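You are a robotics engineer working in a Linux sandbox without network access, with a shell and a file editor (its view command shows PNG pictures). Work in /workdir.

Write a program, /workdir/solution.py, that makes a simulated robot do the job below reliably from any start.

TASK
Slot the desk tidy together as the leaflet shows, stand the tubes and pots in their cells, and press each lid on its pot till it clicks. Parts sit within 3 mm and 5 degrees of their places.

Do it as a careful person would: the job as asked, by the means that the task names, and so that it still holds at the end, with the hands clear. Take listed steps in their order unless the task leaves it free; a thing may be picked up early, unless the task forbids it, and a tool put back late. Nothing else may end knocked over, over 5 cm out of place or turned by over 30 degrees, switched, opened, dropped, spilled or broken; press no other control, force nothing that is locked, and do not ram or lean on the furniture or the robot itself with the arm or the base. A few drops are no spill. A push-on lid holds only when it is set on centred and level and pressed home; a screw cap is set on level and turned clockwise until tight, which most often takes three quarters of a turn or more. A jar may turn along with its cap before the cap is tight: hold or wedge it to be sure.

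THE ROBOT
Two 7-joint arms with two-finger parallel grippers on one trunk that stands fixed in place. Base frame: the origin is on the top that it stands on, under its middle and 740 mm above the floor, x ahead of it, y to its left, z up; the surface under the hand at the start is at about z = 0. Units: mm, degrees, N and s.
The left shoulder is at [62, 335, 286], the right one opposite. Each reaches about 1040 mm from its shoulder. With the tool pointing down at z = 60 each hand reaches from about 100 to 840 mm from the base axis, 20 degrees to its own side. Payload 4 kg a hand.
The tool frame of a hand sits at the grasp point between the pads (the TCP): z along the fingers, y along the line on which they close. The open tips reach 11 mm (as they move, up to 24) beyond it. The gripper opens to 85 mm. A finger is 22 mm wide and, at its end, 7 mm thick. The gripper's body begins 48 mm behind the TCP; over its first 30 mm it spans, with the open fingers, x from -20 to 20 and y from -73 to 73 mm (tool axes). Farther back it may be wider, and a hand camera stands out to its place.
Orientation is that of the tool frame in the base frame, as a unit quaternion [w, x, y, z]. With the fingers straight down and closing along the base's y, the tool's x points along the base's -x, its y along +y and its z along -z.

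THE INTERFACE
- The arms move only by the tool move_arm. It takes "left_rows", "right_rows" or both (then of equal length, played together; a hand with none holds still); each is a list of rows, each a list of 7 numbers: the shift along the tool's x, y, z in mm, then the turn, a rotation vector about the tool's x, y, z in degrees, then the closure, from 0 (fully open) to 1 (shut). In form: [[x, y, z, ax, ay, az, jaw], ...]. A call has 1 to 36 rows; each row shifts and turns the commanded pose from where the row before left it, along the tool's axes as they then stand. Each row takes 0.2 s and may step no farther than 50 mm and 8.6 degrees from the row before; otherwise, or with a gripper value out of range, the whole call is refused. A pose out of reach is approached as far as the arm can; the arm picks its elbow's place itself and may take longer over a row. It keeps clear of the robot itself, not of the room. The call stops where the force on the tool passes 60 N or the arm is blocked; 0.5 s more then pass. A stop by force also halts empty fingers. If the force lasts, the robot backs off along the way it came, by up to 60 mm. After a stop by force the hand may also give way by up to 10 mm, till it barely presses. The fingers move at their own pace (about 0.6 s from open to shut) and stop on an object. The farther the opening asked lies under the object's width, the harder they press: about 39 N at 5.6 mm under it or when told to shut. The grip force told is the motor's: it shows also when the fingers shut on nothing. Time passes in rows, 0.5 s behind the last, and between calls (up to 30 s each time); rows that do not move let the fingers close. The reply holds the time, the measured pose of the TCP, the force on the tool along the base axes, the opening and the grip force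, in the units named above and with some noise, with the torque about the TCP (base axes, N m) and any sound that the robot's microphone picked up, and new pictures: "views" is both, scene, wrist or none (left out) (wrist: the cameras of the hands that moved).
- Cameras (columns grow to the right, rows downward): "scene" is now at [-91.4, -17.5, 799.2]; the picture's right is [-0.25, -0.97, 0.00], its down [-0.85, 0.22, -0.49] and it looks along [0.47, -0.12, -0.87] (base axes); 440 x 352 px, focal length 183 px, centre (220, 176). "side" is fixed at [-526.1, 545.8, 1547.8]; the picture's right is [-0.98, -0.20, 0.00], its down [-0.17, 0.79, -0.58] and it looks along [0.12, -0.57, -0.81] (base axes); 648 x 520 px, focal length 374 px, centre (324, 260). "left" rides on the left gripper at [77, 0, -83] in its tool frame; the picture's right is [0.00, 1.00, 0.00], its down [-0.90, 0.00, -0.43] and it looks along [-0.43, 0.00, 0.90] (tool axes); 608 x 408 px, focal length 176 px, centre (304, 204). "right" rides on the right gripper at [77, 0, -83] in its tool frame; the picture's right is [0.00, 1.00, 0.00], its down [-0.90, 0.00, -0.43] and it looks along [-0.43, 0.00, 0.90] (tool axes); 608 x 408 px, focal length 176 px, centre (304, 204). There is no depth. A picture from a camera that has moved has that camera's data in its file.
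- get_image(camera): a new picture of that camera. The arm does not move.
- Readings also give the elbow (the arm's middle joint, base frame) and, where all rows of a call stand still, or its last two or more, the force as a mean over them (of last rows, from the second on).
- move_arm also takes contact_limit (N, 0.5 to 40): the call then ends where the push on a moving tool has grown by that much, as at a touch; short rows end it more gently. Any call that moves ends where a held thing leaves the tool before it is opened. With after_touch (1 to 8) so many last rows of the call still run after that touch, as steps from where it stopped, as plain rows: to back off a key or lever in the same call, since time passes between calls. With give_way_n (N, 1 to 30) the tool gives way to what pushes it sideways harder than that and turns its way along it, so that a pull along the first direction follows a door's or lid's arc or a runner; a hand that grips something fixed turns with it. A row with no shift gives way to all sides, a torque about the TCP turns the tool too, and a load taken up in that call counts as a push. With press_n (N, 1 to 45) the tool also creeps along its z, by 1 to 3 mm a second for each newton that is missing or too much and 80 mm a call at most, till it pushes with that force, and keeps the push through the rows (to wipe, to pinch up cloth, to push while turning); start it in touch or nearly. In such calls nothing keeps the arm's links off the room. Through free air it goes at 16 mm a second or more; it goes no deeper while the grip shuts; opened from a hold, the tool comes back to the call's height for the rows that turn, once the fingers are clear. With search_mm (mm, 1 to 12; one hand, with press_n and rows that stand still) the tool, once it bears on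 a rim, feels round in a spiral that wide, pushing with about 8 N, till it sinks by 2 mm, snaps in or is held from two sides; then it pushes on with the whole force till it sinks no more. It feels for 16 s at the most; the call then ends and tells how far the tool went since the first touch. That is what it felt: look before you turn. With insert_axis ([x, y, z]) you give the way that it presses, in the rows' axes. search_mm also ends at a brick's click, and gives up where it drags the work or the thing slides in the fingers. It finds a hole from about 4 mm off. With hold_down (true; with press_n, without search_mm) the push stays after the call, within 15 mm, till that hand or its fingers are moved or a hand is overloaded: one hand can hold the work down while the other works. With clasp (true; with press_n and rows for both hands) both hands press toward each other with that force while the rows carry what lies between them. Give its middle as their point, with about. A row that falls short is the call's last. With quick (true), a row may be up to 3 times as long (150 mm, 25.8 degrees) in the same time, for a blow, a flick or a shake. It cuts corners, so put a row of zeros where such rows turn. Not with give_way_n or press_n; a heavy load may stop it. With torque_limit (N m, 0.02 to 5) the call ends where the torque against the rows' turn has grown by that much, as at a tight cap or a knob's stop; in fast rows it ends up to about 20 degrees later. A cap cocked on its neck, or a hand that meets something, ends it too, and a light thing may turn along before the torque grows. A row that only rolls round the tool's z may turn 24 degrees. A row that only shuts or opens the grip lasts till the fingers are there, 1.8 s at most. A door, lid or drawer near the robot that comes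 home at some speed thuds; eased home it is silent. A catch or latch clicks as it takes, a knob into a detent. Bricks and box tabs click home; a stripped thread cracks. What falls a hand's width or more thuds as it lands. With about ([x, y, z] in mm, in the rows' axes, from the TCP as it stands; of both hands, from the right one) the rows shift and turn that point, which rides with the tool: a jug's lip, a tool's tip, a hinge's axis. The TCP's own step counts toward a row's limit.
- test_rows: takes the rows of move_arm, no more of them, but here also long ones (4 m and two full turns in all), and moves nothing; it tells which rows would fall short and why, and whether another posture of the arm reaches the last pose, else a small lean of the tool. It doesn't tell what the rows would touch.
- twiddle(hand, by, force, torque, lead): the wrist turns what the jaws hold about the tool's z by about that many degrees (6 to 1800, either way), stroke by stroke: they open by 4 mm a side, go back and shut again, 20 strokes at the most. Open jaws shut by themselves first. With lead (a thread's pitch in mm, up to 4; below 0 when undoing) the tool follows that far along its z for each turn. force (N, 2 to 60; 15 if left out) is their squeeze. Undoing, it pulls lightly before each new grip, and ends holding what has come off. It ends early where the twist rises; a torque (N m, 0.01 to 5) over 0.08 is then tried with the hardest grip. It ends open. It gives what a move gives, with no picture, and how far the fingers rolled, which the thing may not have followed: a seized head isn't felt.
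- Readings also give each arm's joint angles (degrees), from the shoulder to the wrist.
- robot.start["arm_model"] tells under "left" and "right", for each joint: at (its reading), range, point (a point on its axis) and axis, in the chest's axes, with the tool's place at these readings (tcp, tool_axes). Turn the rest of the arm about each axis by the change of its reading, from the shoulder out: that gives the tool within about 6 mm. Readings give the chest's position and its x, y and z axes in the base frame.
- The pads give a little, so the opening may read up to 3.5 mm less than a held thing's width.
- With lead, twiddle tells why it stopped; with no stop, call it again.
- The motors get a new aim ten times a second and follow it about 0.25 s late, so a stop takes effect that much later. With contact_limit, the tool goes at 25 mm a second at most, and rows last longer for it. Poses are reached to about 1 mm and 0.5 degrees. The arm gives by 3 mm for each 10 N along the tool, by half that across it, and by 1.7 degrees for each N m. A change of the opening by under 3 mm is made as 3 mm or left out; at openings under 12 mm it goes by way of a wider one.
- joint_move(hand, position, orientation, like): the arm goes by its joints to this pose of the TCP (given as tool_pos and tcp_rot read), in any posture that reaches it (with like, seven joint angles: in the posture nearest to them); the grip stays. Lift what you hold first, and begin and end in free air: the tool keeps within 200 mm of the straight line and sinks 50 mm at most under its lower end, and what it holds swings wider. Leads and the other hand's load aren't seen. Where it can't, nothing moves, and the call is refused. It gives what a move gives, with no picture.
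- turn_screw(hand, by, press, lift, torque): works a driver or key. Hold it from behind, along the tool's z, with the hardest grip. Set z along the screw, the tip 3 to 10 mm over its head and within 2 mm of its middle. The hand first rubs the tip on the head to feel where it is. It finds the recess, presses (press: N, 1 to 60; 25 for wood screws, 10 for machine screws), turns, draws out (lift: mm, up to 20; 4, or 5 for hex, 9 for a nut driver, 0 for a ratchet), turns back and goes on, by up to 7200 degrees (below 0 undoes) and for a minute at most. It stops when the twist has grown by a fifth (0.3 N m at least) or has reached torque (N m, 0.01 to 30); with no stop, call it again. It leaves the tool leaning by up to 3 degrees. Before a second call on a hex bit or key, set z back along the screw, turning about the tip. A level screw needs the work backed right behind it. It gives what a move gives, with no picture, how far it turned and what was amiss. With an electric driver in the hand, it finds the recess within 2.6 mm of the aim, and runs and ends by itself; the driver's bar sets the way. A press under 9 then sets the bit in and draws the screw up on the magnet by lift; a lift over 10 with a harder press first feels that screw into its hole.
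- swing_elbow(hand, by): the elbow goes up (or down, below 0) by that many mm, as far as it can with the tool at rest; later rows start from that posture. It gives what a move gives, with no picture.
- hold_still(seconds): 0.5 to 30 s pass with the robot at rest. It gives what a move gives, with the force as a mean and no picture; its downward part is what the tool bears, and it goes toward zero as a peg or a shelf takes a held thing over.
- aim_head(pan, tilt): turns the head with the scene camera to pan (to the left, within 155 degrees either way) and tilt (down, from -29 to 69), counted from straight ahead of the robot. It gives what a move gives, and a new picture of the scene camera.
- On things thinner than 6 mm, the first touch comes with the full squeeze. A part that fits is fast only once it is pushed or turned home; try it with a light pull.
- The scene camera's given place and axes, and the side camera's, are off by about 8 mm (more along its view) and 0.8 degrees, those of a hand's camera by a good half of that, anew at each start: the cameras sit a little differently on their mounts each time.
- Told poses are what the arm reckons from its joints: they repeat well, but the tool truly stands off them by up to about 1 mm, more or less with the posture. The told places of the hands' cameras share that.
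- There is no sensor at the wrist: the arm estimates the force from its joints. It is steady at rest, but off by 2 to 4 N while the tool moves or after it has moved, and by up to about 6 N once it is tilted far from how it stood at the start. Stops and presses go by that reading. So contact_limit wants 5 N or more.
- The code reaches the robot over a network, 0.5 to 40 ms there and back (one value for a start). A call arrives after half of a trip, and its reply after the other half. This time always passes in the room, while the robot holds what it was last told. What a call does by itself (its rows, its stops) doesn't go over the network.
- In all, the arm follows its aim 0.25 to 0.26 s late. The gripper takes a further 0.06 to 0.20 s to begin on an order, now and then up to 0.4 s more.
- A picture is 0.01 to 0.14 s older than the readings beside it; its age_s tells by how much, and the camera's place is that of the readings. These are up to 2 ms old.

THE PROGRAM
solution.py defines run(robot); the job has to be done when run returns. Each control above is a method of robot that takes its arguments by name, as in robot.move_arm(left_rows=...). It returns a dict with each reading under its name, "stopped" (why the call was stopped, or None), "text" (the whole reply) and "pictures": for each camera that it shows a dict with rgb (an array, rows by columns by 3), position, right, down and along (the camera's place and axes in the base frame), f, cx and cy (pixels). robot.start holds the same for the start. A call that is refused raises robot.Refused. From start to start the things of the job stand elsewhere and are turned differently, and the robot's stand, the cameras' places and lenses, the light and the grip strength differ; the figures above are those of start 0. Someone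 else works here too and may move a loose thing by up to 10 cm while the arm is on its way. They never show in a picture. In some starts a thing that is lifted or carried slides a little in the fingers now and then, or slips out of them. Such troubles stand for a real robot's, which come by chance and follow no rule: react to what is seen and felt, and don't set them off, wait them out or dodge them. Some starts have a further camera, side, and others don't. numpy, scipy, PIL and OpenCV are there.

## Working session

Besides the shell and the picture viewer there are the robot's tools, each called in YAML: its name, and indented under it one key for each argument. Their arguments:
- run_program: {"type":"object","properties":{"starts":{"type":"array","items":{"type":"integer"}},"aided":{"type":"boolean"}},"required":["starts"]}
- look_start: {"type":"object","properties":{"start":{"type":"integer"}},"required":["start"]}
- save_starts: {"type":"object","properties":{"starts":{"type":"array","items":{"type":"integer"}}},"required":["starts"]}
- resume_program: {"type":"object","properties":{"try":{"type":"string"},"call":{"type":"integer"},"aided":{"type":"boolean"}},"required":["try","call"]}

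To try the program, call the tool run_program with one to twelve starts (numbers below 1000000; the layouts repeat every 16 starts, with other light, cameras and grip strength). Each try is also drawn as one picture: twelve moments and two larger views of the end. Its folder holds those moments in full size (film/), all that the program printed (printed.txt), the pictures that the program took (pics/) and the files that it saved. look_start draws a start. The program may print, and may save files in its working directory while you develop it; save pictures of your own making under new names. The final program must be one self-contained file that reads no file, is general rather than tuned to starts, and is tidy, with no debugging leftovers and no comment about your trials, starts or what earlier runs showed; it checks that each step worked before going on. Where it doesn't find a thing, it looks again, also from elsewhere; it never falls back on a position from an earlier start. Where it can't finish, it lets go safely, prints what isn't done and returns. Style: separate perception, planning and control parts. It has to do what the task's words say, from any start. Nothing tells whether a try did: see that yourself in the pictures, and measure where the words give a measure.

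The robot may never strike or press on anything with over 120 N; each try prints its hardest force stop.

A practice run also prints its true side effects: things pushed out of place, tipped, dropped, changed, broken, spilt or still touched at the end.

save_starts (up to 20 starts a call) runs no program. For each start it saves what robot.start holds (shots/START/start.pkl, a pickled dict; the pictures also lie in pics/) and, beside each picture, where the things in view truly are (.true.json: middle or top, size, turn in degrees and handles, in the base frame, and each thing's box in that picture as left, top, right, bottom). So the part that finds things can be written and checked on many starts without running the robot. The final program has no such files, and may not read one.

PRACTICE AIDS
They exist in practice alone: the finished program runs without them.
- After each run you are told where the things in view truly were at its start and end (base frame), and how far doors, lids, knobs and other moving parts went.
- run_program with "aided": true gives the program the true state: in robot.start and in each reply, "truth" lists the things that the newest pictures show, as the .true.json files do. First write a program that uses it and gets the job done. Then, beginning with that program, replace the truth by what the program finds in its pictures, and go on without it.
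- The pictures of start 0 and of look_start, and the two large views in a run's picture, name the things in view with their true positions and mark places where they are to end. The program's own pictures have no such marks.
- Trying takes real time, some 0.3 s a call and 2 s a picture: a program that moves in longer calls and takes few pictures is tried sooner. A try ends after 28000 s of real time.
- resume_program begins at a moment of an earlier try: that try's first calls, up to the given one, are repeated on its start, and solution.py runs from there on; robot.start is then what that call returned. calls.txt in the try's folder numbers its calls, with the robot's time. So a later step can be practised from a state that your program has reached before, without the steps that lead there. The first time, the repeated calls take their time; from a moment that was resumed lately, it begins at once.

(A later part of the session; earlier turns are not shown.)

run_program:
  starts: [76,77,78,79,80,81,82,83,84,85,86,87]
  aided: true

```text
start 76: the program ran to its end; ended at 746 s after 475 calls; force stops 0; side effects: none; picture: runs/025_start76/film.png
truly, at the start (base frame, mm): grooved base middle [313.0, -84.0, 8.0], turned -89.0 degrees; sloping panel middle [355.0, 163.0, 43.0], turned -90.0 degrees; sloping panel middle [355.0, 129.0, 43.0], turned -90.0 degrees; sloping panel middle [355.0, 95.0, 43.0], turned -90.0 degrees; sloping panel middle [355.0, 61.0, 43.0], turned -90.0 degrees; low slotted panel middle [436.0, -100.0, 23.0], turned -90.0 degrees; medium slotted panel middle [470.0, -100.0, 30.0], turned -90.0 degrees; tall slotted panel middle [504.0, -100.0, 37.0], turned -90.0 degrees; blue pen tube middle [525.0,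 -405.0, 56.0], turned -66.0 degrees; teal pen tube middle [425.0, -320.0, 50.0], turned -115.0 degrees; purple pen tube middle [375.0, -231.0, 44.0], turned 68.0 degrees; red little pot middle [154.0, -196.0, 31.0], turned 124.0 degrees; orange little pot middle [243.0, -246.0, 31.0], turned 39.0 degrees; yellow little pot middle [180.0, -395.0, 31.0], turned -66.0 degrees; red pot lid middle [107.0, -86.0, 13.0], turned -58.0 degrees; orange pot lid middle [611.0, 173.0, 13.0], turned 156.0 degrees
truly, at the end (base frame, mm): grooved base middle [314.0, -83.0, 8.0], turned -90.0 degrees; sloping panel middle [312.0, 0.0, 44.0], turned -90.0 degrees; sloping panel middle [313.0, -56.0, 44.0], turned -90.0 degrees; sloping panel middle [313.0, -112.0, 44.0], turned -90.0 degrees; sloping panel middle [314.0, -168.0, 44.0], turned -90.0 degrees; low slotted panel middle [257.0, -84.0, 32.0], turned -89.0 degrees; medium slotted panel middle [313.0, -84.0, 39.0], turned -90.0 degrees; tall slotted panel middle [369.0, -83.0, 46.0], turned -89.0 degrees; blue pen tube middle [340.0, -29.0, 71.0], turned -15.0 degrees; teal pen tube middle [340.0, -85.0, 65.0], turned -94.0 degrees; purple pen tube middle [341.0, -140.0, 59.0], turned 178.0 degrees; red little pot middle [284.0, -29.0, 46.0], turned 124.0 degrees; orange little pot middle [283.0, -85.0, 46.0], turned 50.0 degrees; yellow little pot middle [183.0, -395.0, 22.0], turned -82.0 degrees; red pot lid middle [107.0, -86.0, 13.0], turned -58.0 degrees; orange pot lid middle [611.0, 173.0, 13.0], turned 156.0 degrees
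Not finished: the left arm didn't get through (fell short).  Not fitted: yellow pot, red pot lid, orange pot lid, yellow pot lid.
off: 2.3 1.5 1.5 1.1 1.0 1.4 1.4 1.4 2.8 2.8 2.8 3.6 277.0/90deg 201.4 419.8 -
time 746.2 views 122

start 77: the program ran to its end; ended at 869 s after 602 calls; force stops 0; side effects: none; picture: runs/025_start77/film.png
truly, at the start (base frame, mm): grooved base middle [283.0, 14.0, 8.0], turned -90.0 degrees; sloping panel middle [355.0, 263.0, 43.0], turned -90.0 degrees; sloping panel middle [355.0, 229.0, 43.0], turned -90.0 degrees; sloping panel middle [355.0, 195.0, 43.0], turned -90.0 degrees; sloping panel middle [355.0, 161.0, 43.0], turned -90.0 degrees; low slotted panel middle [436.0, 0.0, 23.0], turned -90.0 degrees; medium slotted panel middle [470.0, 0.0, 30.0], turned -90.0 degrees; tall slotted panel middle [504.0, 0.0, 37.0], turned -90.0 degrees; blue pen tube middle [470.0, -197.0, 56.0], turned -111.0 degrees; teal pen tube middle [244.0, -133.0, 50.0], turned -137.0 degrees; purple pen tube middle [375.0, -231.0, 44.0], turned 90.0 degrees; red little pot middle [527.0, -282.0, 31.0], turned 36.0 degrees; orange little pot middle [147.0, 87.0, 31.0], turned 47.0 degrees; yellow little pot middle [107.0, -113.0, 31.0], turned -146.0 degrees; red pot lid middle [166.0, 176.0, 13.0], turned -65.0 degrees; orange pot lid middle [490.0, 222.0, 13.0], turned 177.0 degrees
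truly, at the end (base frame, mm): grooved base middle [291.0, 13.0, 8.0], turned -90.0 degrees; sloping panel middle [290.0, 97.0, 44.0], turned -90.0 degrees; sloping panel middle [291.0, 41.0, 44.0], turned -90.0 degrees; sloping panel middle [291.0, -15.0, 44.0], turned -90.0 degrees; sloping panel middle [291.0, -71.0, 44.0], turned -90.0 degrees; low slotted panel middle [235.0, 12.0, 32.0], turned -90.0 degrees; medium slotted panel middle [291.0, 12.0, 39.0], turned -90.0 degrees; tall slotted panel middle [347.0, 13.0, 46.0], turned -90.0 degrees; blue pen tube middle [318.0, 68.0, 71.0], turned -70.0 degrees; teal pen tube middle [318.0, 13.0, 65.0], turned -116.0 degrees; purple pen tube middle [320.0, -44.0, 59.0], turned 90.0 degrees; red little pot middle [263.0, 69.0, 46.0], turned 176.0 degrees; orange little pot middle [262.0, 12.0, 46.0], turned 29.0 degrees; yellow little pot middle [263.0, -44.0, 46.0], turned -125.0 degrees; red pot lid middle [263.0, 69.0, 84.0], turned -74.0 degrees; orange pot lid middle [262.0, 12.0, 84.0], turned 137.0 degrees
off: 1.1 0.5 0.5 0.5 0.0 1.0 1.0 1.4 1.0 1.4 0.0 1.4 1.0 0.0 1.4 -
time 869.4 views 147

start 78: the program ran to its end; ended at 807 s after 546 calls; force stops 0; side effects: none; picture: runs/025_start78/film.png
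truly, at the start (base frame, mm): grooved base middle [309.0, -80.0, 8.0], turned -87.0 degrees; sloping panel middle [355.0, 163.0, 43.0], turned -90.0 degrees; sloping panel middle [355.0, 129.0, 43.0], turned -90.0 degrees; sloping panel middle [355.0, 95.0, 43.0], turned -90.0 degrees; sloping panel middle [355.0, 61.0, 43.0], turned -90.0 degrees; low slotted panel middle [436.0, -100.0, 23.0], turned -90.0 degrees; medium slotted panel middle [470.0, -100.0, 30.0], turned -90.0 degrees; tall slotted panel middle [504.0, -100.0, 37.0], turned -90.0 degrees; blue pen tube middle [305.0, -238.0, 56.0], turned -35.0 degrees; teal pen tube middle [450.0, -419.0, 50.0], turned -161.0 degrees; purple pen tube middle [449.0, -302.0, 44.0], turned -118.0 degrees; red little pot middle [259.0, -322.0, 31.0], turned -110.0 degrees; orange little pot middle [146.0, -148.0, 31.0], turned 96.0 degrees; yellow little pot middle [358.0, -367.0, 31.0], turned 124.0 degrees; red pot lid middle [167.0, 74.0, 13.0], turned 160.0 degrees; orange pot lid middle [483.0, 56.0, 13.0], turned 19.0 degrees
truly, at the end (base frame, mm): grooved base middle [304.0, -82.0, 8.0], turned -88.0 degrees; sloping panel middle [300.0, 1.0, 44.0], turned -88.0 degrees; sloping panel middle [303.0, -55.0, 44.0], turned -88.0 degrees; sloping panel middle [305.0, -111.0, 44.0], turned -88.0 degrees; sloping panel middle [308.0, -167.0, 44.0], turned -88.0 degrees; low slotted panel middle [248.0, -85.0, 32.0], turned -87.0 degrees; medium slotted panel middle [304.0, -83.0, 39.0], turned -87.0 degrees; tall slotted panel middle [360.0, -81.0, 46.0], turned -88.0 degrees; blue pen tube middle [330.0, -26.0, 71.0], turned -3.0 degrees; teal pen tube middle [332.0, -84.0, 65.0], turned -110.0 degrees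; purple pen tube middle [333.0, -139.0, 59.0], turned 14.0 degrees; red little pot middle [273.0, -29.0, 46.0], turned 73.0 degrees; orange little pot middle [276.0, -84.0, 46.0], turned 108.0 degrees; yellow little pot middle [278.0, -141.0, 46.0], turned 166.0 degrees; red pot lid middle [273.0, -29.0, 84.0], turned 132.0 degrees; orange pot lid middle [276.0, -84.0, 84.0], turned 21.0 degrees
off: 1.5 1.1 1.1 1.6 1.0 1.0 1.0 2.2 3.0 0.9 2.3 1.0 2.1 2.3 1.0 -
time 807.3 views 134

start 79: the program ran to its end; ended at 881 s after 641 calls; force stops 0; side effects: none; picture: runs/025_start79/film.png
truly, at the start (base frame, mm): grooved base middle [299.0, -38.0, 8.0], turned -88.0 degrees; sloping panel middle [355.0, 213.0, 43.0], turned -90.0 degrees; sloping panel middle [355.0, 179.0, 43.0], turned -90.0 degrees; sloping panel middle [355.0, 145.0, 43.0], turned -90.0 degrees; sloping panel middle [355.0, 111.0, 43.0], turned -90.0 degrees; low slotted panel middle [436.0, -50.0, 23.0], turned -90.0 degrees; medium slotted panel middle [470.0, -50.0, 30.0], turned -90.0 degrees; tall slotted panel middle [504.0, -50.0, 37.0], turned -90.0 degrees; blue pen tube middle [433.0, -235.0, 56.0], turned -96.0 degrees; teal pen tube middle [439.0, -364.0, 50.0], turned -179.0 degrees; purple pen tube middle [163.0, -24.0, 44.0], turned -173.0 degrees; red little pot middle [236.0, -233.0, 31.0], turned -99.0 degrees; orange little pot middle [308.0, -199.0, 31.0], turned -32.0 degrees; yellow little pot middle [574.0, -318.0, 31.0], turned -42.0 degrees; red pot lid middle [146.0, 187.0, 13.0], turned 56.0 degrees; orange pot lid middle [481.0, 92.0, 13.0], turned -6.0 degrees
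truly, at the end (base frame, mm): grooved base middle [306.0, -41.0, 8.0], turned -88.0 degrees; sloping panel middle [302.0, 43.0, 44.0], turned -88.0 degrees; sloping panel middle [305.0, -13.0, 44.0], turned -88.0 degrees; sloping panel middle [307.0, -69.0, 44.0], turned -88.0 degrees; sloping panel middle [309.0, -125.0, 44.0], turned -88.0 degrees; low slotted panel middle [250.0, -44.0, 32.0], turned -88.0 degrees; medium slotted panel middle [306.0, -41.0, 39.0], turned -88.0 degrees; tall slotted panel middle [362.0, -39.0, 46.0], turned -88.0 degrees; blue pen tube middle [331.0, 14.0, 71.0], turned -54.0 degrees; teal pen tube middle [333.0, -41.0, 65.0], turned -127.0 degrees; purple pen tube middle [335.0, -98.0, 59.0], turned -71.0 degrees; red little pot middle [276.0, 13.0, 46.0], turned -99.0 degrees; orange little pot middle [278.0, -42.0, 46.0], turned -29.0 degrees; yellow little pot middle [280.0, -99.0, 46.0], turned -71.0 degrees; red pot lid middle [276.0, 13.0, 84.0], turned 28.0 degrees; orange pot lid middle [278.0, -42.0, 84.0], turned -3.0 degrees
off: 1.2 0.5 0.5 0.5 0.1 0.0 1.0 2.2 1.4 2.2 1.0 0.0 1.1 1.0 0.0 -
time 880.7 views 139

start 80: the program ran to its end; ended at 858 s after 569 calls; force stops 0; side effects: none; picture: runs/025_start80/film.png
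truly, at the start (base frame, mm): grooved base middle [230.0, -117.0, 8.0], turned -6.0 degrees; sloping panel middle [355.0, 163.0, 43.0], turned -90.0 degrees; sloping panel middle [355.0, 129.0, 43.0], turned -90.0 degrees; sloping panel middle [355.0, 95.0, 43.0], turned -90.0 degrees; sloping panel middle [355.0, 61.0, 43.0], turned -90.0 degrees; low slotted panel middle [436.0, -100.0, 23.0], turned -90.0 degrees; medium slotted panel middle [470.0, -100.0, 30.0], turned -90.0 degrees; tall slotted panel middle [504.0, -100.0, 37.0], turned -90.0 degrees; blue pen tube middle [424.0, -285.0, 56.0], turned 99.0 degrees; teal pen tube middle [391.0, -382.0, 50.0], turned 6.0 degrees; purple pen tube middle [110.0, -248.0, 44.0], turned -104.0 degrees; red little pot middle [177.0, -351.0, 31.0], turned -178.0 degrees; orange little pot middle [299.0, -243.0, 31.0], turned -86.0 degrees; yellow little pot middle [489.0, -409.0, 31.0], turned 30.0 degrees; red pot lid middle [193.0, 123.0, 13.0], turned -98.0 degrees; orange pot lid middle [482.0, 180.0, 13.0], turned 17.0 degrees
truly, at the end (base frame, mm): grooved base middle [235.0, -114.0, 8.0], turned -6.0 degrees; sloping panel middle [152.0, -106.0, 44.0], turned -6.0 degrees; sloping panel middle [208.0, -112.0, 44.0], turned -6.0 degrees; sloping panel middle [263.0, -117.0, 44.0], turned -6.0 degrees; sloping panel middle [319.0, -123.0, 44.0], turned -6.0 degrees; low slotted panel middle [230.0, -170.0, 32.0], turned -6.0 degrees; medium slotted panel middle [236.0, -114.0, 39.0], turned -6.0 degrees; tall slotted panel middle [241.0, -59.0, 46.0], turned -6.0 degrees; blue pen tube middle [184.0, -81.0, 71.0], turned 154.0 degrees; teal pen tube middle [239.0, -88.0, 65.0], turned 110.0 degrees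; purple pen tube middle [296.0, -93.0, 59.0], turned -80.0 degrees; red little pot middle [178.0, -137.0, 46.0], turned 57.0 degrees; orange little pot middle [233.0, -143.0, 46.0], turned -81.0 degrees; yellow little pot middle [290.0, -148.0, 46.0], turned 124.0 degrees; red pot lid middle [178.0, -137.0, 84.0], turned -113.0 degrees; orange pot lid middle [233.0, -143.0, 84.0], turned -29.0 degrees
off: 1.1 1.4 0.5 0.7 0.7 1.0 0.9 2.6 2.1 1.9 1.9 1.5 2.3 1.9 1.5 -
time 858.2 views 134

start 81: the program ran to its end; ended at 916 s after 622 calls; force stops 0; side effects: none; picture: runs/025_start81/film.png
truly, at the start (base frame, mm): grooved base middle [311.0, -45.0, 8.0], turned -86.0 degrees; sloping panel middle [355.0, 213.0, 43.0], turned -90.0 degrees; sloping panel middle [355.0, 179.0, 43.0], turned -90.0 degrees; sloping panel middle [355.0, 145.0, 43.0], turned -90.0 degrees; sloping panel middle [355.0, 111.0, 43.0], turned -90.0 degrees; low slotted panel middle [436.0, -50.0, 23.0], turned -90.0 degrees; medium slotted panel middle [470.0, -50.0, 30.0], turned -90.0 degrees; tall slotted panel middle [504.0, -50.0, 37.0], turned -90.0 degrees; blue pen tube middle [343.0, -364.0, 56.0], turned -23.0 degrees; teal pen tube middle [159.0, -227.0, 50.0], turned -55.0 degrees; purple pen tube middle [463.0, -228.0, 44.0], turned -122.0 degrees; red little pot middle [250.0, -208.0, 31.0], turned -99.0 degrees; orange little pot middle [178.0, 7.0, 31.0], turned -134.0 degrees; yellow little pot middle [592.0, -321.0, 31.0], turned -123.0 degrees; red pot lid middle [135.0, -91.0, 13.0], turned 119.0 degrees; orange pot lid middle [576.0, 233.0, 13.0], turned 123.0 degrees
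truly, at the end (base frame, mm): grooved base middle [319.0, -47.0, 8.0], turned -86.0 degrees; sloping panel middle [313.0, 37.0, 44.0], turned -86.0 degrees; sloping panel middle [316.0, -19.0, 44.0], turned -86.0 degrees; sloping panel middle [320.0, -75.0, 44.0], turned -86.0 degrees; sloping panel middle [324.0, -131.0, 44.0], turned -86.0 degrees; low slotted panel middle [262.0, -51.0, 32.0], turned -86.0 degrees; medium slotted panel middle [319.0, -47.0, 39.0], turned -86.0 degrees; tall slotted panel middle [374.0, -44.0, 46.0], turned -86.0 degrees; blue pen tube middle [341.0, 9.0, 71.0], turned 30.0 degrees; teal pen tube middle [346.0, -47.0, 65.0], turned -11.0 degrees; purple pen tube middle [350.0, -103.0, 59.0], turned -98.0 degrees; red little pot middle [287.0, 5.0, 46.0], turned -123.0 degrees; orange little pot middle [291.0, -50.0, 46.0], turned -90.0 degrees; yellow little pot middle [295.0, -105.0, 46.0], turned -160.0 degrees; red pot lid middle [287.0, 5.0, 84.0], turned 74.0 degrees; orange pot lid middle [291.0, -50.0, 84.0], turned 77.0 degrees
off: 0.6 1.2 1.1 1.0 1.3 0.0 1.1 2.3 2.2 2.7 1.9 1.0 0.2 1.9 1.0 -
time 916.2 views 149

start 82: the program ran to its end; ended at 895 s after 596 calls; force stops 0; side effects: none; picture: runs/025_start82/film.png
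truly, at the start (base frame, mm): grooved base middle [276.0, -60.0, 8.0], turned 6.0 degrees; sloping panel middle [355.0, 263.0, 43.0], turned -90.0 degrees; sloping panel middle [355.0, 229.0, 43.0], turned -90.0 degrees; sloping panel middle [355.0, 195.0, 43.0], turned -90.0 degrees; sloping panel middle [355.0, 161.0, 43.0], turned -90.0 degrees; low slotted panel middle [436.0, 0.0, 23.0], turned -90.0 degrees; medium slotted panel middle [470.0, 0.0, 30.0], turned -90.0 degrees; tall slotted panel middle [504.0, 0.0, 37.0], turned -90.0 degrees; blue pen tube middle [491.0, -310.0, 56.0], turned -43.0 degrees; teal pen tube middle [460.0, -198.0, 50.0], turned -17.0 degrees; purple pen tube middle [365.0, -253.0, 44.0], turned 57.0 degrees; red little pot middle [122.0, -17.0, 31.0], turned 92.0 degrees; orange little pot middle [361.0, -326.0, 31.0], turned 89.0 degrees; yellow little pot middle [247.0, -200.0, 31.0], turned -170.0 degrees; red pot lid middle [86.0, 116.0, 13.0], turned 68.0 degrees; orange pot lid middle [495.0, 259.0, 13.0], turned 102.0 degrees
truly, at the end (base frame, mm): grooved base middle [275.0, -61.0, 8.0], turned 6.0 degrees; sloping panel middle [191.0, -69.0, 44.0], turned 6.0 degrees; sloping panel middle [247.0, -64.0, 44.0], turned 6.0 degrees; sloping panel middle [303.0, -59.0, 44.0], turned 6.0 degrees; sloping panel middle [358.0, -53.0, 44.0], turned 6.0 degrees; low slotted panel middle [280.0, -117.0, 32.0], turned 6.0 degrees; medium slotted panel middle [275.0, -61.0, 39.0], turned 6.0 degrees; tall slotted panel middle [269.0, -5.0, 46.0], turned 6.0 degrees; blue pen tube middle [216.0, -40.0, 71.0], turned 33.0 degrees; teal pen tube middle [272.0, -34.0, 65.0], turned 78.0 degrees; purple pen tube middle [327.0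, -28.0, 59.0], turned 84.0 degrees; red little pot middle [223.0, -96.0, 46.0], turned 39.0 degrees; orange little pot middle [278.0, -91.0, 46.0], turned 175.0 degrees; yellow little pot middle [333.0, -84.0, 46.0], turned -159.0 degrees; red pot lid middle [223.0, -96.0, 84.0], turned 33.0 degrees; orange pot lid middle [278.0, -91.0, 84.0], turned 48.0 degrees
off: 1.0 0.5 1.1 1.1 0.3 0.0 0.9 1.0 0.8 1.1 1.5 2.2 1.2 1.5 2.2 -
time 894.6 views 144

start 83: the program ran to its end; ended at 775 s after 540 calls; force stops 0; side effects: none; picture: runs/025_start83/film.png
truly, at the start (base frame, mm): grooved base middle [228.0, -47.0, 8.0], turned 180.0 degrees; sloping panel middle [355.0, 263.0, 43.0], turned -90.0 degrees; sloping panel middle [355.0, 229.0, 43.0], turned -90.0 degrees; sloping panel middle [355.0, 195.0, 43.0], turned -90.0 degrees; sloping panel middle [355.0, 161.0, 43.0], turned -90.0 degrees; low slotted panel middle [436.0, 0.0, 23.0], turned -90.0 degrees; medium slotted panel middle [470.0, 0.0, 30.0], turned -90.0 degrees; tall slotted panel middle [504.0, 0.0, 37.0], turned -90.0 degrees; blue pen tube middle [437.0, -290.0, 56.0], turned 34.0 degrees; teal pen tube middle [333.0, -283.0, 50.0], turned 27.0 degrees; purple pen tube middle [567.0, -289.0, 44.0], turned 119.0 degrees; red little pot middle [197.0, -230.0, 31.0], turned 51.0 degrees; orange little pot middle [405.0, -182.0, 31.0], turned 105.0 degrees; yellow little pot middle [314.0, -198.0, 31.0], turned -47.0 degrees; red pot lid middle [370.0, 84.0, 13.0], turned -100.0 degrees; orange pot lid middle [261.0, 91.0, 13.0], turned 109.0 degrees
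truly, at the end (base frame, mm): grooved base middle [228.0, -54.0, 8.0], turned 180.0 degrees; sloping panel middle [311.0, -55.0, 44.0], turned 180.0 degrees; sloping panel middle [255.0, -55.0, 44.0], turned 180.0 degrees; sloping panel middle [199.0, -54.0, 44.0], turned 180.0 degrees; sloping panel middle [143.0, -54.0, 44.0], turned 180.0 degrees; low slotted panel middle [228.0, 2.0, 32.0], turned 180.0 degrees; medium slotted panel middle [227.0, -54.0, 39.0], turned 180.0 degrees; tall slotted panel middle [227.0, -111.0, 46.0], turned 180.0 degrees; blue pen tube middle [282.0, -83.0, 71.0], turned 83.0 degrees; teal pen tube middle [225.0, -83.0, 65.0], turned 127.0 degrees; purple pen tube middle [169.0, -82.0, 59.0], turned 169.0 degrees; red little pot middle [282.0, -27.0, 46.0], turned 56.0 degrees; orange little pot middle [226.0, -27.0, 46.0], turned 104.0 degrees; yellow little pot middle [172.0, -26.0, 46.0], turned -60.0 degrees; red pot lid middle [282.0, -27.0, 84.0], turned -120.0 degrees; orange pot lid middle [226.0, -27.0, 84.0], turned 98.0 degrees
off: 1.5 1.5 1.1 1.1 1.4 1.0 0.0 3.0 3.2 2.2 2.2 2.2 0.0 2.2 2.2 -
time 774.9 views 136

start 84: the program ran to its end; ended at 809 s after 505 calls; force stops 0; side effects: none; picture: runs/025_start84/film.png
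truly, at the start (base frame, mm): grooved base middle [170.0, -32.0, 8.0], turned 75.0 degrees; sloping panel middle [355.0, 263.0, 43.0], turned -90.0 degrees; sloping panel middle [355.0, 229.0, 43.0], turned -90.0 degrees; sloping panel middle [355.0, 195.0, 43.0], turned -90.0 degrees; sloping panel middle [355.0, 161.0, 43.0], turned -90.0 degrees; low slotted panel middle [436.0, 0.0, 23.0], turned -90.0 degrees; medium slotted panel middle [470.0, 0.0, 30.0], turned -90.0 degrees; tall slotted panel middle [504.0, 0.0, 37.0], turned -90.0 degrees; blue pen tube middle [572.0, -292.0, 56.0], turned 44.0 degrees; teal pen tube middle [426.0, -278.0, 50.0], turned -140.0 degrees; purple pen tube middle [469.0, -201.0, 44.0], turned 31.0 degrees; red little pot middle [362.0, -192.0, 31.0], turned -88.0 degrees; orange little pot middle [166.0, -218.0, 31.0], turned -76.0 degrees; yellow little pot middle [336.0, -301.0, 31.0], turned 115.0 degrees; red pot lid middle [159.0, 185.0, 13.0], turned -42.0 degrees; orange pot lid middle [328.0, 83.0, 13.0], turned -105.0 degrees
truly, at the end (base frame, mm): grooved base middle [168.0, -29.0, 8.0], turned 75.0 degrees; sloping panel middle [146.0, -109.0, 44.0], turned 75.0 degrees; sloping panel middle [161.0, -55.0, 44.0], turned 75.0 degrees; sloping panel middle [175.0, -1.0, 44.0], turned 75.0 degrees; sloping panel middle [190.0, 53.0, 44.0], turned 75.0 degrees; low slotted panel middle [222.0, -43.0, 32.0], turned 75.0 degrees; medium slotted panel middle [168.0, -28.0, 39.0], turned 75.0 degrees; tall slotted panel middle [114.0, -14.0, 46.0], turned 75.0 degrees; blue pen tube middle [128.0, -74.0, 71.0], turned 118.0 degrees; teal pen tube middle [142.0, -20.0, 65.0], turned -75.0 degrees; purple pen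 tube middle [156.0, 35.0, 59.0], turned -73.0 degrees; red little pot middle [181.0, -89.0, 46.0], turned -4.0 degrees; orange little pot middle [196.0, -35.0, 46.0], turned -40.0 degrees; yellow little pot middle [287.0, -181.0, 31.0], turned 151.0 degrees; red pot lid middle [159.0, 185.0, 13.0], turned -42.0 degrees; orange pot lid middle [328.0, 83.0, 13.0], turned -105.0 degrees
Not finished: the right arm didn't get through (stopped in row 11 (right hand): the held thing left the tool; the commanded pose is now the measured one).  Not fitted: yellow pot, red pot lid, orange pot lid, yellow pot lid.
off: 1.3 1.2 1.1 1.0 0.5 1.0 0.5 2.7 2.0 2.4 1.4 1.6 213.9 285.2 192.2 -
time 808.8 views 124

start 85: the program ran to its end; ended at 831 s after 590 calls; force stops 0; side effects: none; picture: runs/025_start85/film.png
truly, at the start (base frame, mm): grooved base middle [294.0, -76.0, 8.0], turned -80.0 degrees; sloping panel middle [355.0, 213.0, 43.0], turned -90.0 degrees; sloping panel middle [355.0, 179.0, 43.0], turned -90.0 degrees; sloping panel middle [355.0, 145.0, 43.0], turned -90.0 degrees; sloping panel middle [355.0, 111.0, 43.0], turned -90.0 degrees; low slotted panel middle [436.0, -50.0, 23.0], turned -90.0 degrees; medium slotted panel middle [470.0, -50.0, 30.0], turned -90.0 degrees; tall slotted panel middle [504.0, -50.0, 37.0], turned -90.0 degrees; blue pen tube middle [541.0, -334.0, 56.0], turned -15.0 degrees; teal pen tube middle [359.0, -345.0, 50.0], turned -7.0 degrees; purple pen tube middle [72.0, -109.0, 44.0], turned -91.0 degrees; red little pot middle [458.0, -256.0, 31.0], turned 55.0 degrees; orange little pot middle [143.0, -115.0, 31.0], turned -1.0 degrees; yellow little pot middle [201.0, -262.0, 31.0],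 turned 2.0 degrees; red pot lid middle [172.0, 111.0, 13.0], turned 89.0 degrees; orange pot lid middle [573.0, 229.0, 13.0], turned -156.0 degrees
truly, at the end (base frame, mm): grooved base middle [301.0, -76.0, 8.0], turned -80.0 degrees; sloping panel middle [285.0, 6.0, 44.0], turned -80.0 degrees; sloping panel middle [295.0, -49.0, 44.0], turned -80.0 degrees; sloping panel middle [305.0, -104.0, 44.0], turned -80.0 degrees; sloping panel middle [315.0, -159.0, 44.0], turned -80.0 degrees; low slotted panel middle [245.0, -87.0, 32.0], turned -80.0 degrees; medium slotted panel middle [300.0, -77.0, 39.0], turned -80.0 degrees; tall slotted panel middle [355.0, -67.0, 46.0], turned -80.0 degrees; blue pen tube middle [317.0, -17.0, 71.0], turned 36.0 degrees; teal pen tube middle [326.0, -71.0, 65.0], turned 43.0 degrees; purple pen tube middle [338.0, -127.0, 59.0], turned -50.0 degrees; red little pot middle [263.0, -27.0, 46.0], turned 95.0 degrees; orange little pot middle [273.0, -83.0, 46.0], turned 9.0 degrees; yellow little pot middle [282.0, -137.0, 46.0], turned -27.0 degrees; red pot lid middle [263.0, -27.0, 84.0], turned 89.0 degrees; orange pot lid middle [273.0, -83.0, 84.0], turned 154.0 degrees
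off: 1.7 1.4 1.1 0.8 1.4 1.4 1.5 0.8 2.6 2.1 1.5 2.2 1.5 1.5 2.2 -
time 830.7 views 141

start 86: the program ran to its end; ended at 967 s after 616 calls; force stops 0; side effects: none; picture: runs/025_start86/film.png
truly, at the start (base frame, mm): grooved base middle [231.0, -17.0, 8.0], turned 109.0 degrees; sloping panel middle [355.0, 263.0, 43.0], turned -90.0 degrees; sloping panel middle [355.0, 229.0, 43.0], turned -90.0 degrees; sloping panel middle [355.0, 195.0, 43.0], turned -90.0 degrees; sloping panel middle [355.0, 161.0, 43.0], turned -90.0 degrees; low slotted panel middle [436.0, 0.0, 23.0], turned -90.0 degrees; medium slotted panel middle [470.0, 0.0, 30.0], turned -90.0 degrees; tall slotted panel middle [504.0, 0.0, 37.0], turned -90.0 degrees; blue pen tube middle [472.0, -148.0, 56.0], turned 179.0 degrees; teal pen tube middle [443.0, -288.0, 50.0], turned 177.0 degrees; purple pen tube middle [351.0, -197.0, 44.0], turned 154.0 degrees; red little pot middle [242.0, -184.0, 31.0], turned -29.0 degrees; orange little pot middle [455.0, -227.0, 31.0], turned 91.0 degrees; yellow little pot middle [353.0, -272.0, 31.0], turned -130.0 degrees; red pot lid middle [32.0, 148.0, 13.0], turned 63.0 degrees; orange pot lid middle [482.0, 302.0, 13.0], turned -156.0 degrees
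truly, at the end (base frame, mm): grooved base middle [227.0, -16.0, 8.0], turned 109.0 degrees; sloping panel middle [254.0, -95.0, 44.0], turned 109.0 degrees; sloping panel middle [237.0, -42.0, 44.0], turned 109.0 degrees; sloping panel middle [219.0, 11.0, 44.0], turned 109.0 degrees; sloping panel middle [201.0, 64.0, 44.0], turned 109.0 degrees; low slotted panel middle [281.0, 2.0, 32.0], turned 109.0 degrees; medium slotted panel middle [228.0, -15.0, 39.0], turned 109.0 degrees; tall slotted panel middle [174.0, -34.0, 46.0], turned 109.0 degrees; blue pen tube middle [220.0, -76.0, 71.0], turned -143.0 degrees; teal pen tube middle [201.0, -24.0, 65.0], turned -124.0 degrees; purple pen tube middle [184.0, 28.0, 59.0], turned -127.0 degrees; red little pot middle [271.0, -59.0, 46.0], turned -79.0 degrees; orange little pot middle [255.0, -7.0, 46.0], turned 130.0 degrees; yellow little pot middle [236.0, 47.0, 46.0], turned -71.0 degrees; red pot lid middle [271.0, -59.0, 84.0], turned 22.0 degrees; orange pot lid middle [255.0, -7.0, 84.0], turned 152.0 degrees
off: 0.7 1.1 1.3 1.5 0.2 1.4 1.1 1.7 1.2 2.4 1.1 1.5 1.2 1.1 1.5 -
time 967.4 views 152

start 87: the program ran to its end; ended at 783 s after 542 calls; force stops 0; side effects: none; picture: runs/025_start87/film.png
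truly, at the start (base frame, mm): grooved base middle [329.0, 15.0, 8.0], turned -93.0 degrees; sloping panel middle [355.0, 263.0, 43.0], turned -90.0 degrees; sloping panel middle [355.0, 229.0, 43.0], turned -90.0 degrees; sloping panel middle [355.0, 195.0, 43.0], turned -90.0 degrees; sloping panel middle [355.0, 161.0, 43.0], turned -90.0 degrees; low slotted panel middle [436.0, 0.0, 23.0], turned -90.0 degrees; medium slotted panel middle [470.0, 0.0, 30.0], turned -90.0 degrees; tall slotted panel middle [504.0, 0.0, 37.0], turned -90.0 degrees; blue pen tube middle [536.0, -222.0, 56.0], turned -73.0 degrees; teal pen tube middle [487.0, -310.0, 50.0], turned 115.0 degrees; purple pen tube middle [89.0, -126.0, 44.0], turned -121.0 degrees; red little pot middle [280.0, -210.0, 31.0], turned 108.0 degrees; orange little pot middle [114.0, -45.0, 31.0], turned -32.0 degrees; yellow little pot middle [430.0, -146.0, 31.0], turned 52.0 degrees; red pot lid middle [181.0, 31.0, 13.0], turned 123.0 degrees; orange pot lid middle [149.0, 143.0, 13.0], turned 175.0 degrees
truly, at the end (base frame, mm): grooved base middle [336.0, 12.0, 8.0], turned -93.0 degrees; sloping panel middle [340.0, 96.0, 44.0], turned -93.0 degrees; sloping panel middle [337.0, 40.0, 44.0], turned -93.0 degrees; sloping panel middle [333.0, -16.0, 44.0], turned -93.0 degrees; sloping panel middle [330.0, -72.0, 44.0], turned -93.0 degrees; low slotted panel middle [279.0, 15.0, 32.0], turned -93.0 degrees; medium slotted panel middle [335.0, 12.0, 39.0], turned -93.0 degrees; tall slotted panel middle [391.0, 9.0, 46.0], turned -93.0 degrees; blue pen tube middle [365.0, 66.0, 71.0], turned -36.0 degrees; teal pen tube middle [363.0, 10.0, 65.0], turned 162.0 degrees; purple pen tube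 middle [360.0, -46.0, 59.0], turned -14.0 degrees; red little pot middle [310.0, 70.0, 46.0], turned -126.0 degrees; orange little pot middle [306.0, 13.0, 46.0], turned -114.0 degrees; yellow little pot middle [304.0, -43.0, 46.0], turned 98.0 degrees; red pot lid middle [310.0, 70.0, 84.0], turned 100.0 degrees; orange pot lid middle [306.0, 13.0, 84.0], turned 152.0 degrees
off: 0.6 0.7 1.6 1.7 0.9 1.0 1.1 1.2 1.1 1.9 1.1 2.1 1.2 1.1 2.1 -
time 783.0 views 137
```

```bash
cd /workdir; ls; ls dev dev/src; wc -l dev/src/*; ls runs | tail -15
```

```text
dev
dump.py
pics
runs
shots
solution.py
start0
dev:
a.py
b.py
build.sh
cal0.py
dd.py
drops.py
dv.py
e.py
e1.py
e2.py
e3.py
e4.py
e5.py
e6.py
e7.py
e8.py
e9.py
ed.py
fallback_016.py
final.sh
g1.py
g2.py
g3.py
lg.sh
lint.py
mk_survey.py
mont.py
pr.sh
rec.py
short.py
sm.sh
src
src_pre_tidy
sv.py
sy.py
t.py
t2.py
t3.py
tplan.py
vt.py
xlib.py

dev/src:
00_head.py
05_robot.py
10_kit.py
20_view.py
22_search.py
25_base.py
26_parts.py
27_fallen.py
28_held.py
35_plan.py
40_arm.py
50_job.py
   155 dev/src/00_head.py
    29 dev/src/05_robot.py
   193 dev/src/10_kit.py
   245 dev/src/20_view.py
    53 dev/src/22_search.py
   112 dev/src/25_base.py
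   115 dev/src/26_parts.py
   276 dev/src/27_fallen.py
    61 dev/src/28_held.py
   460 dev/src/35_plan.py
   162 dev/src/40_arm.py
   719 dev/src/50_job.py
  2580 total
024_start68
024_start72
024_start75
025_start76
025_start77
025_start78
025_start79
025_start80
025_start81
025_start82
025_start83
025_start84
025_start85
025_start86
025_start87
```

```bash
cd /workdir/dev; cat src/40_arm*; cat lg.sh; cat rec.py
```

```text
# ======================================================================================
# Control: an arm
# ======================================================================================

GIVE = 0.38


class Arm:
    """One arm: its readings, its moves and its camera."""

    def __init__(self, robot, side):
        self.robot, self.side = robot, side
        self.mirror = 1.0 if side == "left" else -1.0
        self.mount = CAMERA_MOUNT
        self.hold = None
        self.reply = robot.start
        self.aim = self.pose
        self.asked = self.opening
        joints = np.array(robot.start["arm_model"][side]["point"]) + robot.start["chest position"]
        self.shoulder = np.array([*joints[0, :2], joints[1, 2]])
        self.upper_arm = np.linalg.norm(joints[3] - joints[1])
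        self.forearm = np.linalg.norm(joints[5] - joints[3])
        self.hand_length = np.linalg.norm(self.pose.pos - joints[5])

    @property
    def pose(self):
        w, x, y, z = self.reply[f"{self.side}_tcp_rot"]
        return Pose(self.reply[f"{self.side}_tool_pos"], Rotation.from_quat([x, y, z, w]).as_matrix())

    @property
    def opening(self):
        return self.reply[f"{self.side}_opening"]

    @property
    def force(self):
        return np.array(self.reply[f"{self.side}_contact_force"])

    @property
    def joints(self):
        return np.array(self.reply[f"{self.side}_joint angles"])

    @property
    def tips(self):
        """The ends of the two fingers."""
        return self.pose.apply([[0.0, side * (self.opening / 2 + 4.0), tip_reach(self.opening)] for side in (-1, 1)])

    @property
    def has_dropped(self):
        """Whether the fingers have closed on where the held part was."""
        return bool(self.hold) and self.opening < min(self.hold.opening - 2.2, self.asked + 2.0)

    def posture(self, tool):
        """The joint angles for a pose, with the elbow up; None out of reach."""
        wrist = tool.pos - self.hand_length * tool.rot[:, 2] - self.shoulder
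        span, a, b = np.linalg.norm(wrist), self.upper_arm, self.forearm
        bend = (span ** 2 - a ** 2 - b ** 2) / (2 * a * b)
        if not -0.81 < bend < 0.97:
            return None
        elbow = math.degrees(math.acos(bend))
        lift = math.degrees(math.acos(wrist[2] / span) - math.acos((span ** 2 + a ** 2 - b ** 2) / (2 * a * span)))
        hand = (about_z(bearing(wrist)) @ turn([0.0, lift + elbow, 0.0])).T @ tool.rot
        twist = (bearing(hand[:, 2]) + 90.0) % 180.0 - 90.0
        hand = about_z(-twist) @ hand
        return np.array([-self.mirror * bearing(wrist), lift, 0.0, elbow, self.mirror * twist,
                         bearing(hand[[2, 0], 2]), wrap(180.0 + self.mirror * bearing(hand[1, 1::-1]))])

    def way(self, tool):
        """The bearing of the wrist from the shoulder."""
        return bearing(tool.pos - self.hand_length * tool.rot[:, 2] - self.shoulder)

    def roll(self, tool):
        """The angle of the last joint."""
        return wrap(180.0 + self.mirror * (self.way(tool) - tool.heading))

    def _rows(self, poses):
        closure = float(np.clip(1.0 - self.asked / FULL_OPENING, 0.0, 1.0))
        rows, before = [], self.aim
        for pose in poses:
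            step = before.inverse() @ pose
            rows.append([*map(float, step.pos), *map(float, turn_vector(step.rot)), closure])
            before = pose
        return rows

    def follow(self, poses, **options):
        """Moves through the poses, one a row.  Returns why it stopped early, or None."""
        for begin in range(0, len(poses), 36):
            part = poses[begin:begin + 36]
            self.reply = self.robot.move_arm(**{f"{self.side}_rows": self._rows(part)}, **options)
            way = np.linalg.norm(part[-1].pos - self.aim.pos)
            off = part[-1].inverse() @ self.pose
            six = np.r_[off.pos, turn_vector(off.rot)]
            short = np.linalg.norm(six[:3]) > 6.0 or np.linalg.norm(six[3:]) > 3.0
            if self.reply["stopped"] or "press_n" in options or short:
                self.aim = self.pose
                return self.reply["stopped"] or (None if "press_n" in options else "fell short")
            # Rows are steps from the pose last commanded, which is known only by where the tool got to.
            trust = 0.7 if way > 60.0 else 0.3
            self.aim = part[-1].nudged(six * np.repeat([trust, 0.3 * trust], 3))
        return None

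    def move(self, goal, step=40.0, **options):
        return self.follow(straight(self.aim, goal, step), **options)

    def settle(self, goal, within=0.5, angle=0.4, tries=4):
        """Trims the aim till the measured pose is at the goal."""
        for _ in range(tries):
            shift, twist = goal.pos - self.pose.pos, turn_vector(goal.rot @ self.pose.rot.T)
            if np.linalg.norm(shift[:2]) < within and abs(shift[2]) < 1.0 and np.abs(twist).max() < angle:
                break
            trim = np.where(np.abs(twist) < 0.8 * angle, 0.0, 0.6 * twist)
            self.move(Pose(self.aim.pos + 0.6 * shift, turn(trim) @ self.aim.rot))

    def guide(self, start, poses, **options):
        """Follows the poses with the trim that the tool has got at the start."""
        trim = start.inverse() @ self.aim
        return self.follow([pose @ trim for pose in poses], **options)

    def press(self, force, **options):
        """Presses straight down and eases off again.  Returns whether a click was heard."""
        self.follow([self.aim] * 10, press_n=force, **options)
        sounds = " ".join(line for line in self.reply["text"].splitlines() if "heard" in line)
        self.aim = self.pose.shifted(-GIVE * max(0.0, self.force[2]) * UP)
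        self.move(self.pose, 4.0)
        return "snap" in sounds or "click" in sounds

    def grip(self, opening):
        self.asked = opening
        self.follow([self.aim] * 3)

    def look(self):
        self.follow([self.aim], views="wrist")
        picture = self.reply["pictures"][self.side]
        axes = np.array([picture["right"], picture["down"], picture["along"]]).T
        tool = Pose(self.pose.pos, Rotation.from_matrix(axes @ CAMERA_MOUNT.rot.T).as_matrix())
        return View(picture, tool, self.opening, self.mount)

    def swing_to(self, goal):
        """Goes to a pose in free air by the joints, which also brings a strayed elbow back up."""
        joints = self.posture(goal)
        if joints is not None:
            x, y, z, w = Rotation.from_matrix(goal.rot).as_quat()
            with contextlib.suppress(self.robot.Refused):
                self.reply = self.robot.joint_move(hand=self.side, position=goal.pos.tolist(),
                                                   orientation=[w, x, y, z], like=joints.tolist())
                self.aim = self.pose

    def travel(self, goal, height):
        """Goes over to the goal, at the height at least.  Returns why it didn't get there, or None."""
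        load = np.linalg.norm(self.hold.grasp.pos) if self.hold else 0.0
        swing = not self.hold and (apart(self.aim, goal) > 220.0 or abs(self.joints[2]) > 25.0)
        for _ in range(3):
            if swing:
                start, end = (pose.at_height(max(pose.pos[2], SWINGING_HEIGHT + load)) for pose in (self.aim, goal))
                self.move(start)
                self.swing_to(kept_off(self, end))
            stopped = self.follow(route(self, goal, height))
            swing = stopped == "fell short"
            if not swing:
                break
        return stopped


sed -E 's/array//g; s/ +/ /g; s/\[ /[/g; s/ \]/]/g; s/\. / /g; s/\.\]/]/g; s/-0 /0 /g' /workdir/runs/$1/log.txt


# ---- development recorder ----
import pickle as _pk, sys as _sys, time as _tm
np.set_printoptions(precision=1,suppress=True,linewidth=200)
_S={'truth':[], 'n':0, 'time':0}
_LOGF=open('log.txt','w')
def log(*a):
    print(f"{_S['time']:.0f} v{_S['n']-1}",*a,file=_LOGF,flush=True)
_look=Arm.look
def _rec_look(self,*a,**k):
    v=_look(self,*a,**k)
    f=_sys._getframe(1); tags=[]
    while f and len(tags)<4: tags.append(f.f_code.co_name); f=f.f_back
    _S['truth']=self.reply.get('truth') or []; _S['n']+=1; _S['time']=self.reply['time']
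    with open('views.pkl','ab') as fh:
        _pk.dump(dict(tag='<'.join(tags),side=self.side,rgb=v.rgb.astype(np.uint8),f=v.focal,tool=(v.tool.pos,v.tool.rot),opening=v.opening,
                  mount=(self.mount.pos,self.mount.rot),time=self.reply['time'],truth=self.reply.get('truth')),fh)
    return v
Arm.look=_rec_look
def _extra(r): return [l[:170] for l in r['text'].split('\n') if l.strip() and not l.startswith(('left_','right_','time','chest','head','left joints','right joints','stopped','pictures','stops so far'))]
def _short(s): return s and ('TOUCH' if 'changed by as much' in s else s[-90:])
_follow=Arm.follow
def _rec_follow(self,poses,**o):
    s=_follow(self,poses,**o); _S['time']=self.reply['time']
    e=_extra(self.reply) if 'views' not in o else [l for l in _extra(self.reply) if 'heard' in l]
    if (s and 'changed by as much' not in s) or e: log('   !',_short(s),e,self.pose.pos,self.joints.round())
    return s
Arm.follow=_rec_follow
_sw=Arm.swing_to
def _rec_sw(self,goal):
    j=self.joints; t=self.reply['time']; _sw(self,goal)
    if abs(self.joints[2])>12 or self.reply['stopped'] or self.reply['time']==t: log('   swing',j.round(),'->',self.joints.round(),self.pose.pos-goal.pos,round(self.reply['time']-t,1),self.reply['stopped'])
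Arm.swing_to=_rec_sw
_NAME={p:p.name.replace(' tube',' pen tube').replace(' pot',' little pot' if p in POTS else ' pot') for p in PARTS}
for _p in SLOPING: _NAME[_p]='sloping panel'
def _tr(name,near=None):
    T=[t for t in _S['truth'] if t['name']==name]
    if near is not None: T.sort(key=lambda t:np.linalg.norm(np.array(t['centre'])-near))
    return T[0] if T else None
def _mid(p): return np.array([0,0,36.5 if p in SLOPING else p.height/2])
def _err(p,pose):
    t=pose and _tr(_NAME[p],pose.apply(_mid(p)))
    return f"err{pose.local(t['centre'])-_mid(p)} tilt{t['tilt']}" if t else ''
def _berr(pose):
    t=_tr('grooved base')
    return f"berr{pose.local(t['centre'])[:2]} {wrap(t['yaw']-pose.yaw):.1f}" if t else ''
def _fit(f): return f"s{f.share():.2f} n{f.count()} fl{f.count(FLUTES)}"
def _arm(j): a=j.arm; return f"{a.pose.pos} F{a.force} op{a.opening} {_short(a.reply['stopped']) or ''}"
def _held(j):
    h=j.hold
    if not h: return ''
    d=h.taken@h.grasp.inverse(); sl=np.r_[d.apply(_mid(h.part))-_mid(h.part),turn_vector(d.rot)]
    return (f"SLIP{sl} " if np.abs(sl).max()>.01 else '')+'held '+_err(h.part,h.pose(j.arm.pose))
def note(tag,*a):
    if tag=='judged': pass
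    elif tag=='neighbour':
        if a[1].share()<=.3 or apart(a[1].pose,a[2])>2 or a[1].pose.tilt>1: log('  neighbour',a[0].name,_fit(a[1]),a[2].local(a[1].pose.pos),round(a[1].pose.tilt),_err(a[0],a[1].pose))
    elif tag=='checked':
        j,p,f,g=a; T=_S['truth']; log('  checked',_fit(f),_err(p,f.pose),'guess',_err(p,g),'moved',g.local(f.pose.pos),turn_vector(g.rot.T@f.pose.rot))
    elif tag=='drag': q=a[0]; log('DRAG',q.arm.side,round(q.cost),q.tool.pos,q.shift)
    elif tag=='searched':
        j,p,s,place=a; sc=j.scene
        if not s.pose: return log('  searched nothing',place)
        log('  searched',p.name,f"{s.sureness:.2f}",s.pose.pos,round(s.pose.tilt),_err(p,s.pose))
        with open('scenes.pkl','ab') as fh:
            _pk.dump(dict(part=p.name,n=_S['n'],place=place,base=(sc.base.pos,sc.base.rot),racks=[(q.pos,q.rot) for q in sc.racks.values()],
              loose={k.name:(q.pos,q.rot) for k,q in sc.loose.items()},fitted=[k.name for k in sc.fitted],truth=[t for t in _S['truth'] if t['name']==_NAME[p]]),fh)
    elif tag in('handover','standing up'):
        q=a[1]; log('PINCH',a[0].name,q and f'{q.arm.side} {q.cost:.0f} {q.tool.pos} lean{180-q.tool.tilt:.0f} w{q.width:.1f} to{q.goal.tilt:.0f}')
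    elif tag in('pinching','pinched'): log(' ',tag,_arm(a[0]),'off',a[0].arm.pose.pos-a[1].tool.pos)
    elif tag=='offered': j,p,f,pose,g,q=a; log(' ',tag,_fit(f),_err(p,f.pose),'own',_err(p,pose),round(pose.tilt,1),'guess',_err(p,g),q and f'{q.cost:.0f} {q.grasp.pos}')
    elif tag=='found' or (tag=='confirm' and len(a)==2): log(' ',tag,a[0].name,f"{a[1].sureness:.2f}",a[1].pose and a[1].pose.pos[:2],_err(a[0],a[1].pose))
    elif tag=='confirm': log(' ',tag,_fit(a[1]),'own',_fit(a[2]),_err(a[0],a[2].pose))
    elif tag=='calibrated': d=CAMERA_MOUNT.inverse()@a[0]; log(tag,d.pos,turn_vector(d.rot),_fit(a[1]),a[1].pose.pos,_berr(a[1].pose))
    elif tag=='rack': log(tag,a[1].pose.pos,round(a[1].pose.yaw,1),_fit(a[1]),'other',_fit(a[2]))
    elif tag in('track','refound'): log(' ',tag,_fit(a[1]),'moved',a[0].scene.base.local(a[1].pose.pos)[:2],_berr(a[1].pose),_held(a[0]))
    elif tag=='plan': q=a[1]; log('PART',a[0].name,q.arm.side,round(q.cost),q.grasp.pos,round(math.degrees(math.acos(-q.grasp.rot[2,2]))),q.spin_from,q.spin_to)
    elif tag=='seated': log(' ',tag,a[1],round(a[2],1),_arm(a[0]),_held(a[0]))
    elif tag=='inspect':
        j,p,f,pose=a; t=_tr(_NAME[p],f.pose.apply(_mid(p))); b=_tr('grooved base')
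        log(' ',tag,p.name,_fit(f),(pose.pos-p.home.pos)[:2],t and b and f"TRUE{level(*b['centre'][:2],0,b['yaw']).local(t['centre'])-p.home.apply(_mid(p))} tilt{t['tilt']}")
    elif tag=='lies': log(tag,_tr(_NAME[a[1]],a[0].arm.pose.pos*[1,1,0]),[t for t in _S['truth'] if t['tilt']>5])
    else: log(' ',tag,*[_arm(x) if isinstance(x,Scout) else x for x in a])
_run=run
def run(robot):
    try:
        _run(robot)
        _S['truth']=robot.get_image(camera='scene').get('truth') or []; b=_tr('grooved base')
        if b:
            B=level(*b['centre'][:2],0,b['yaw']); out=[]
            for p in PARTS:
                want=p.home.apply(_mid(p)); t=_tr(_NAME[p],B.apply(want))
                out.append('-' if not t else f"{np.linalg.norm(B.local(t['centre'])-want):.1f}"+(f"/{t['tilt']}deg" if t['tilt']>1 else ''))
            print('off:',*out)
    finally: log('END'); print('time',_S['time'],'views',_S['n'])
```

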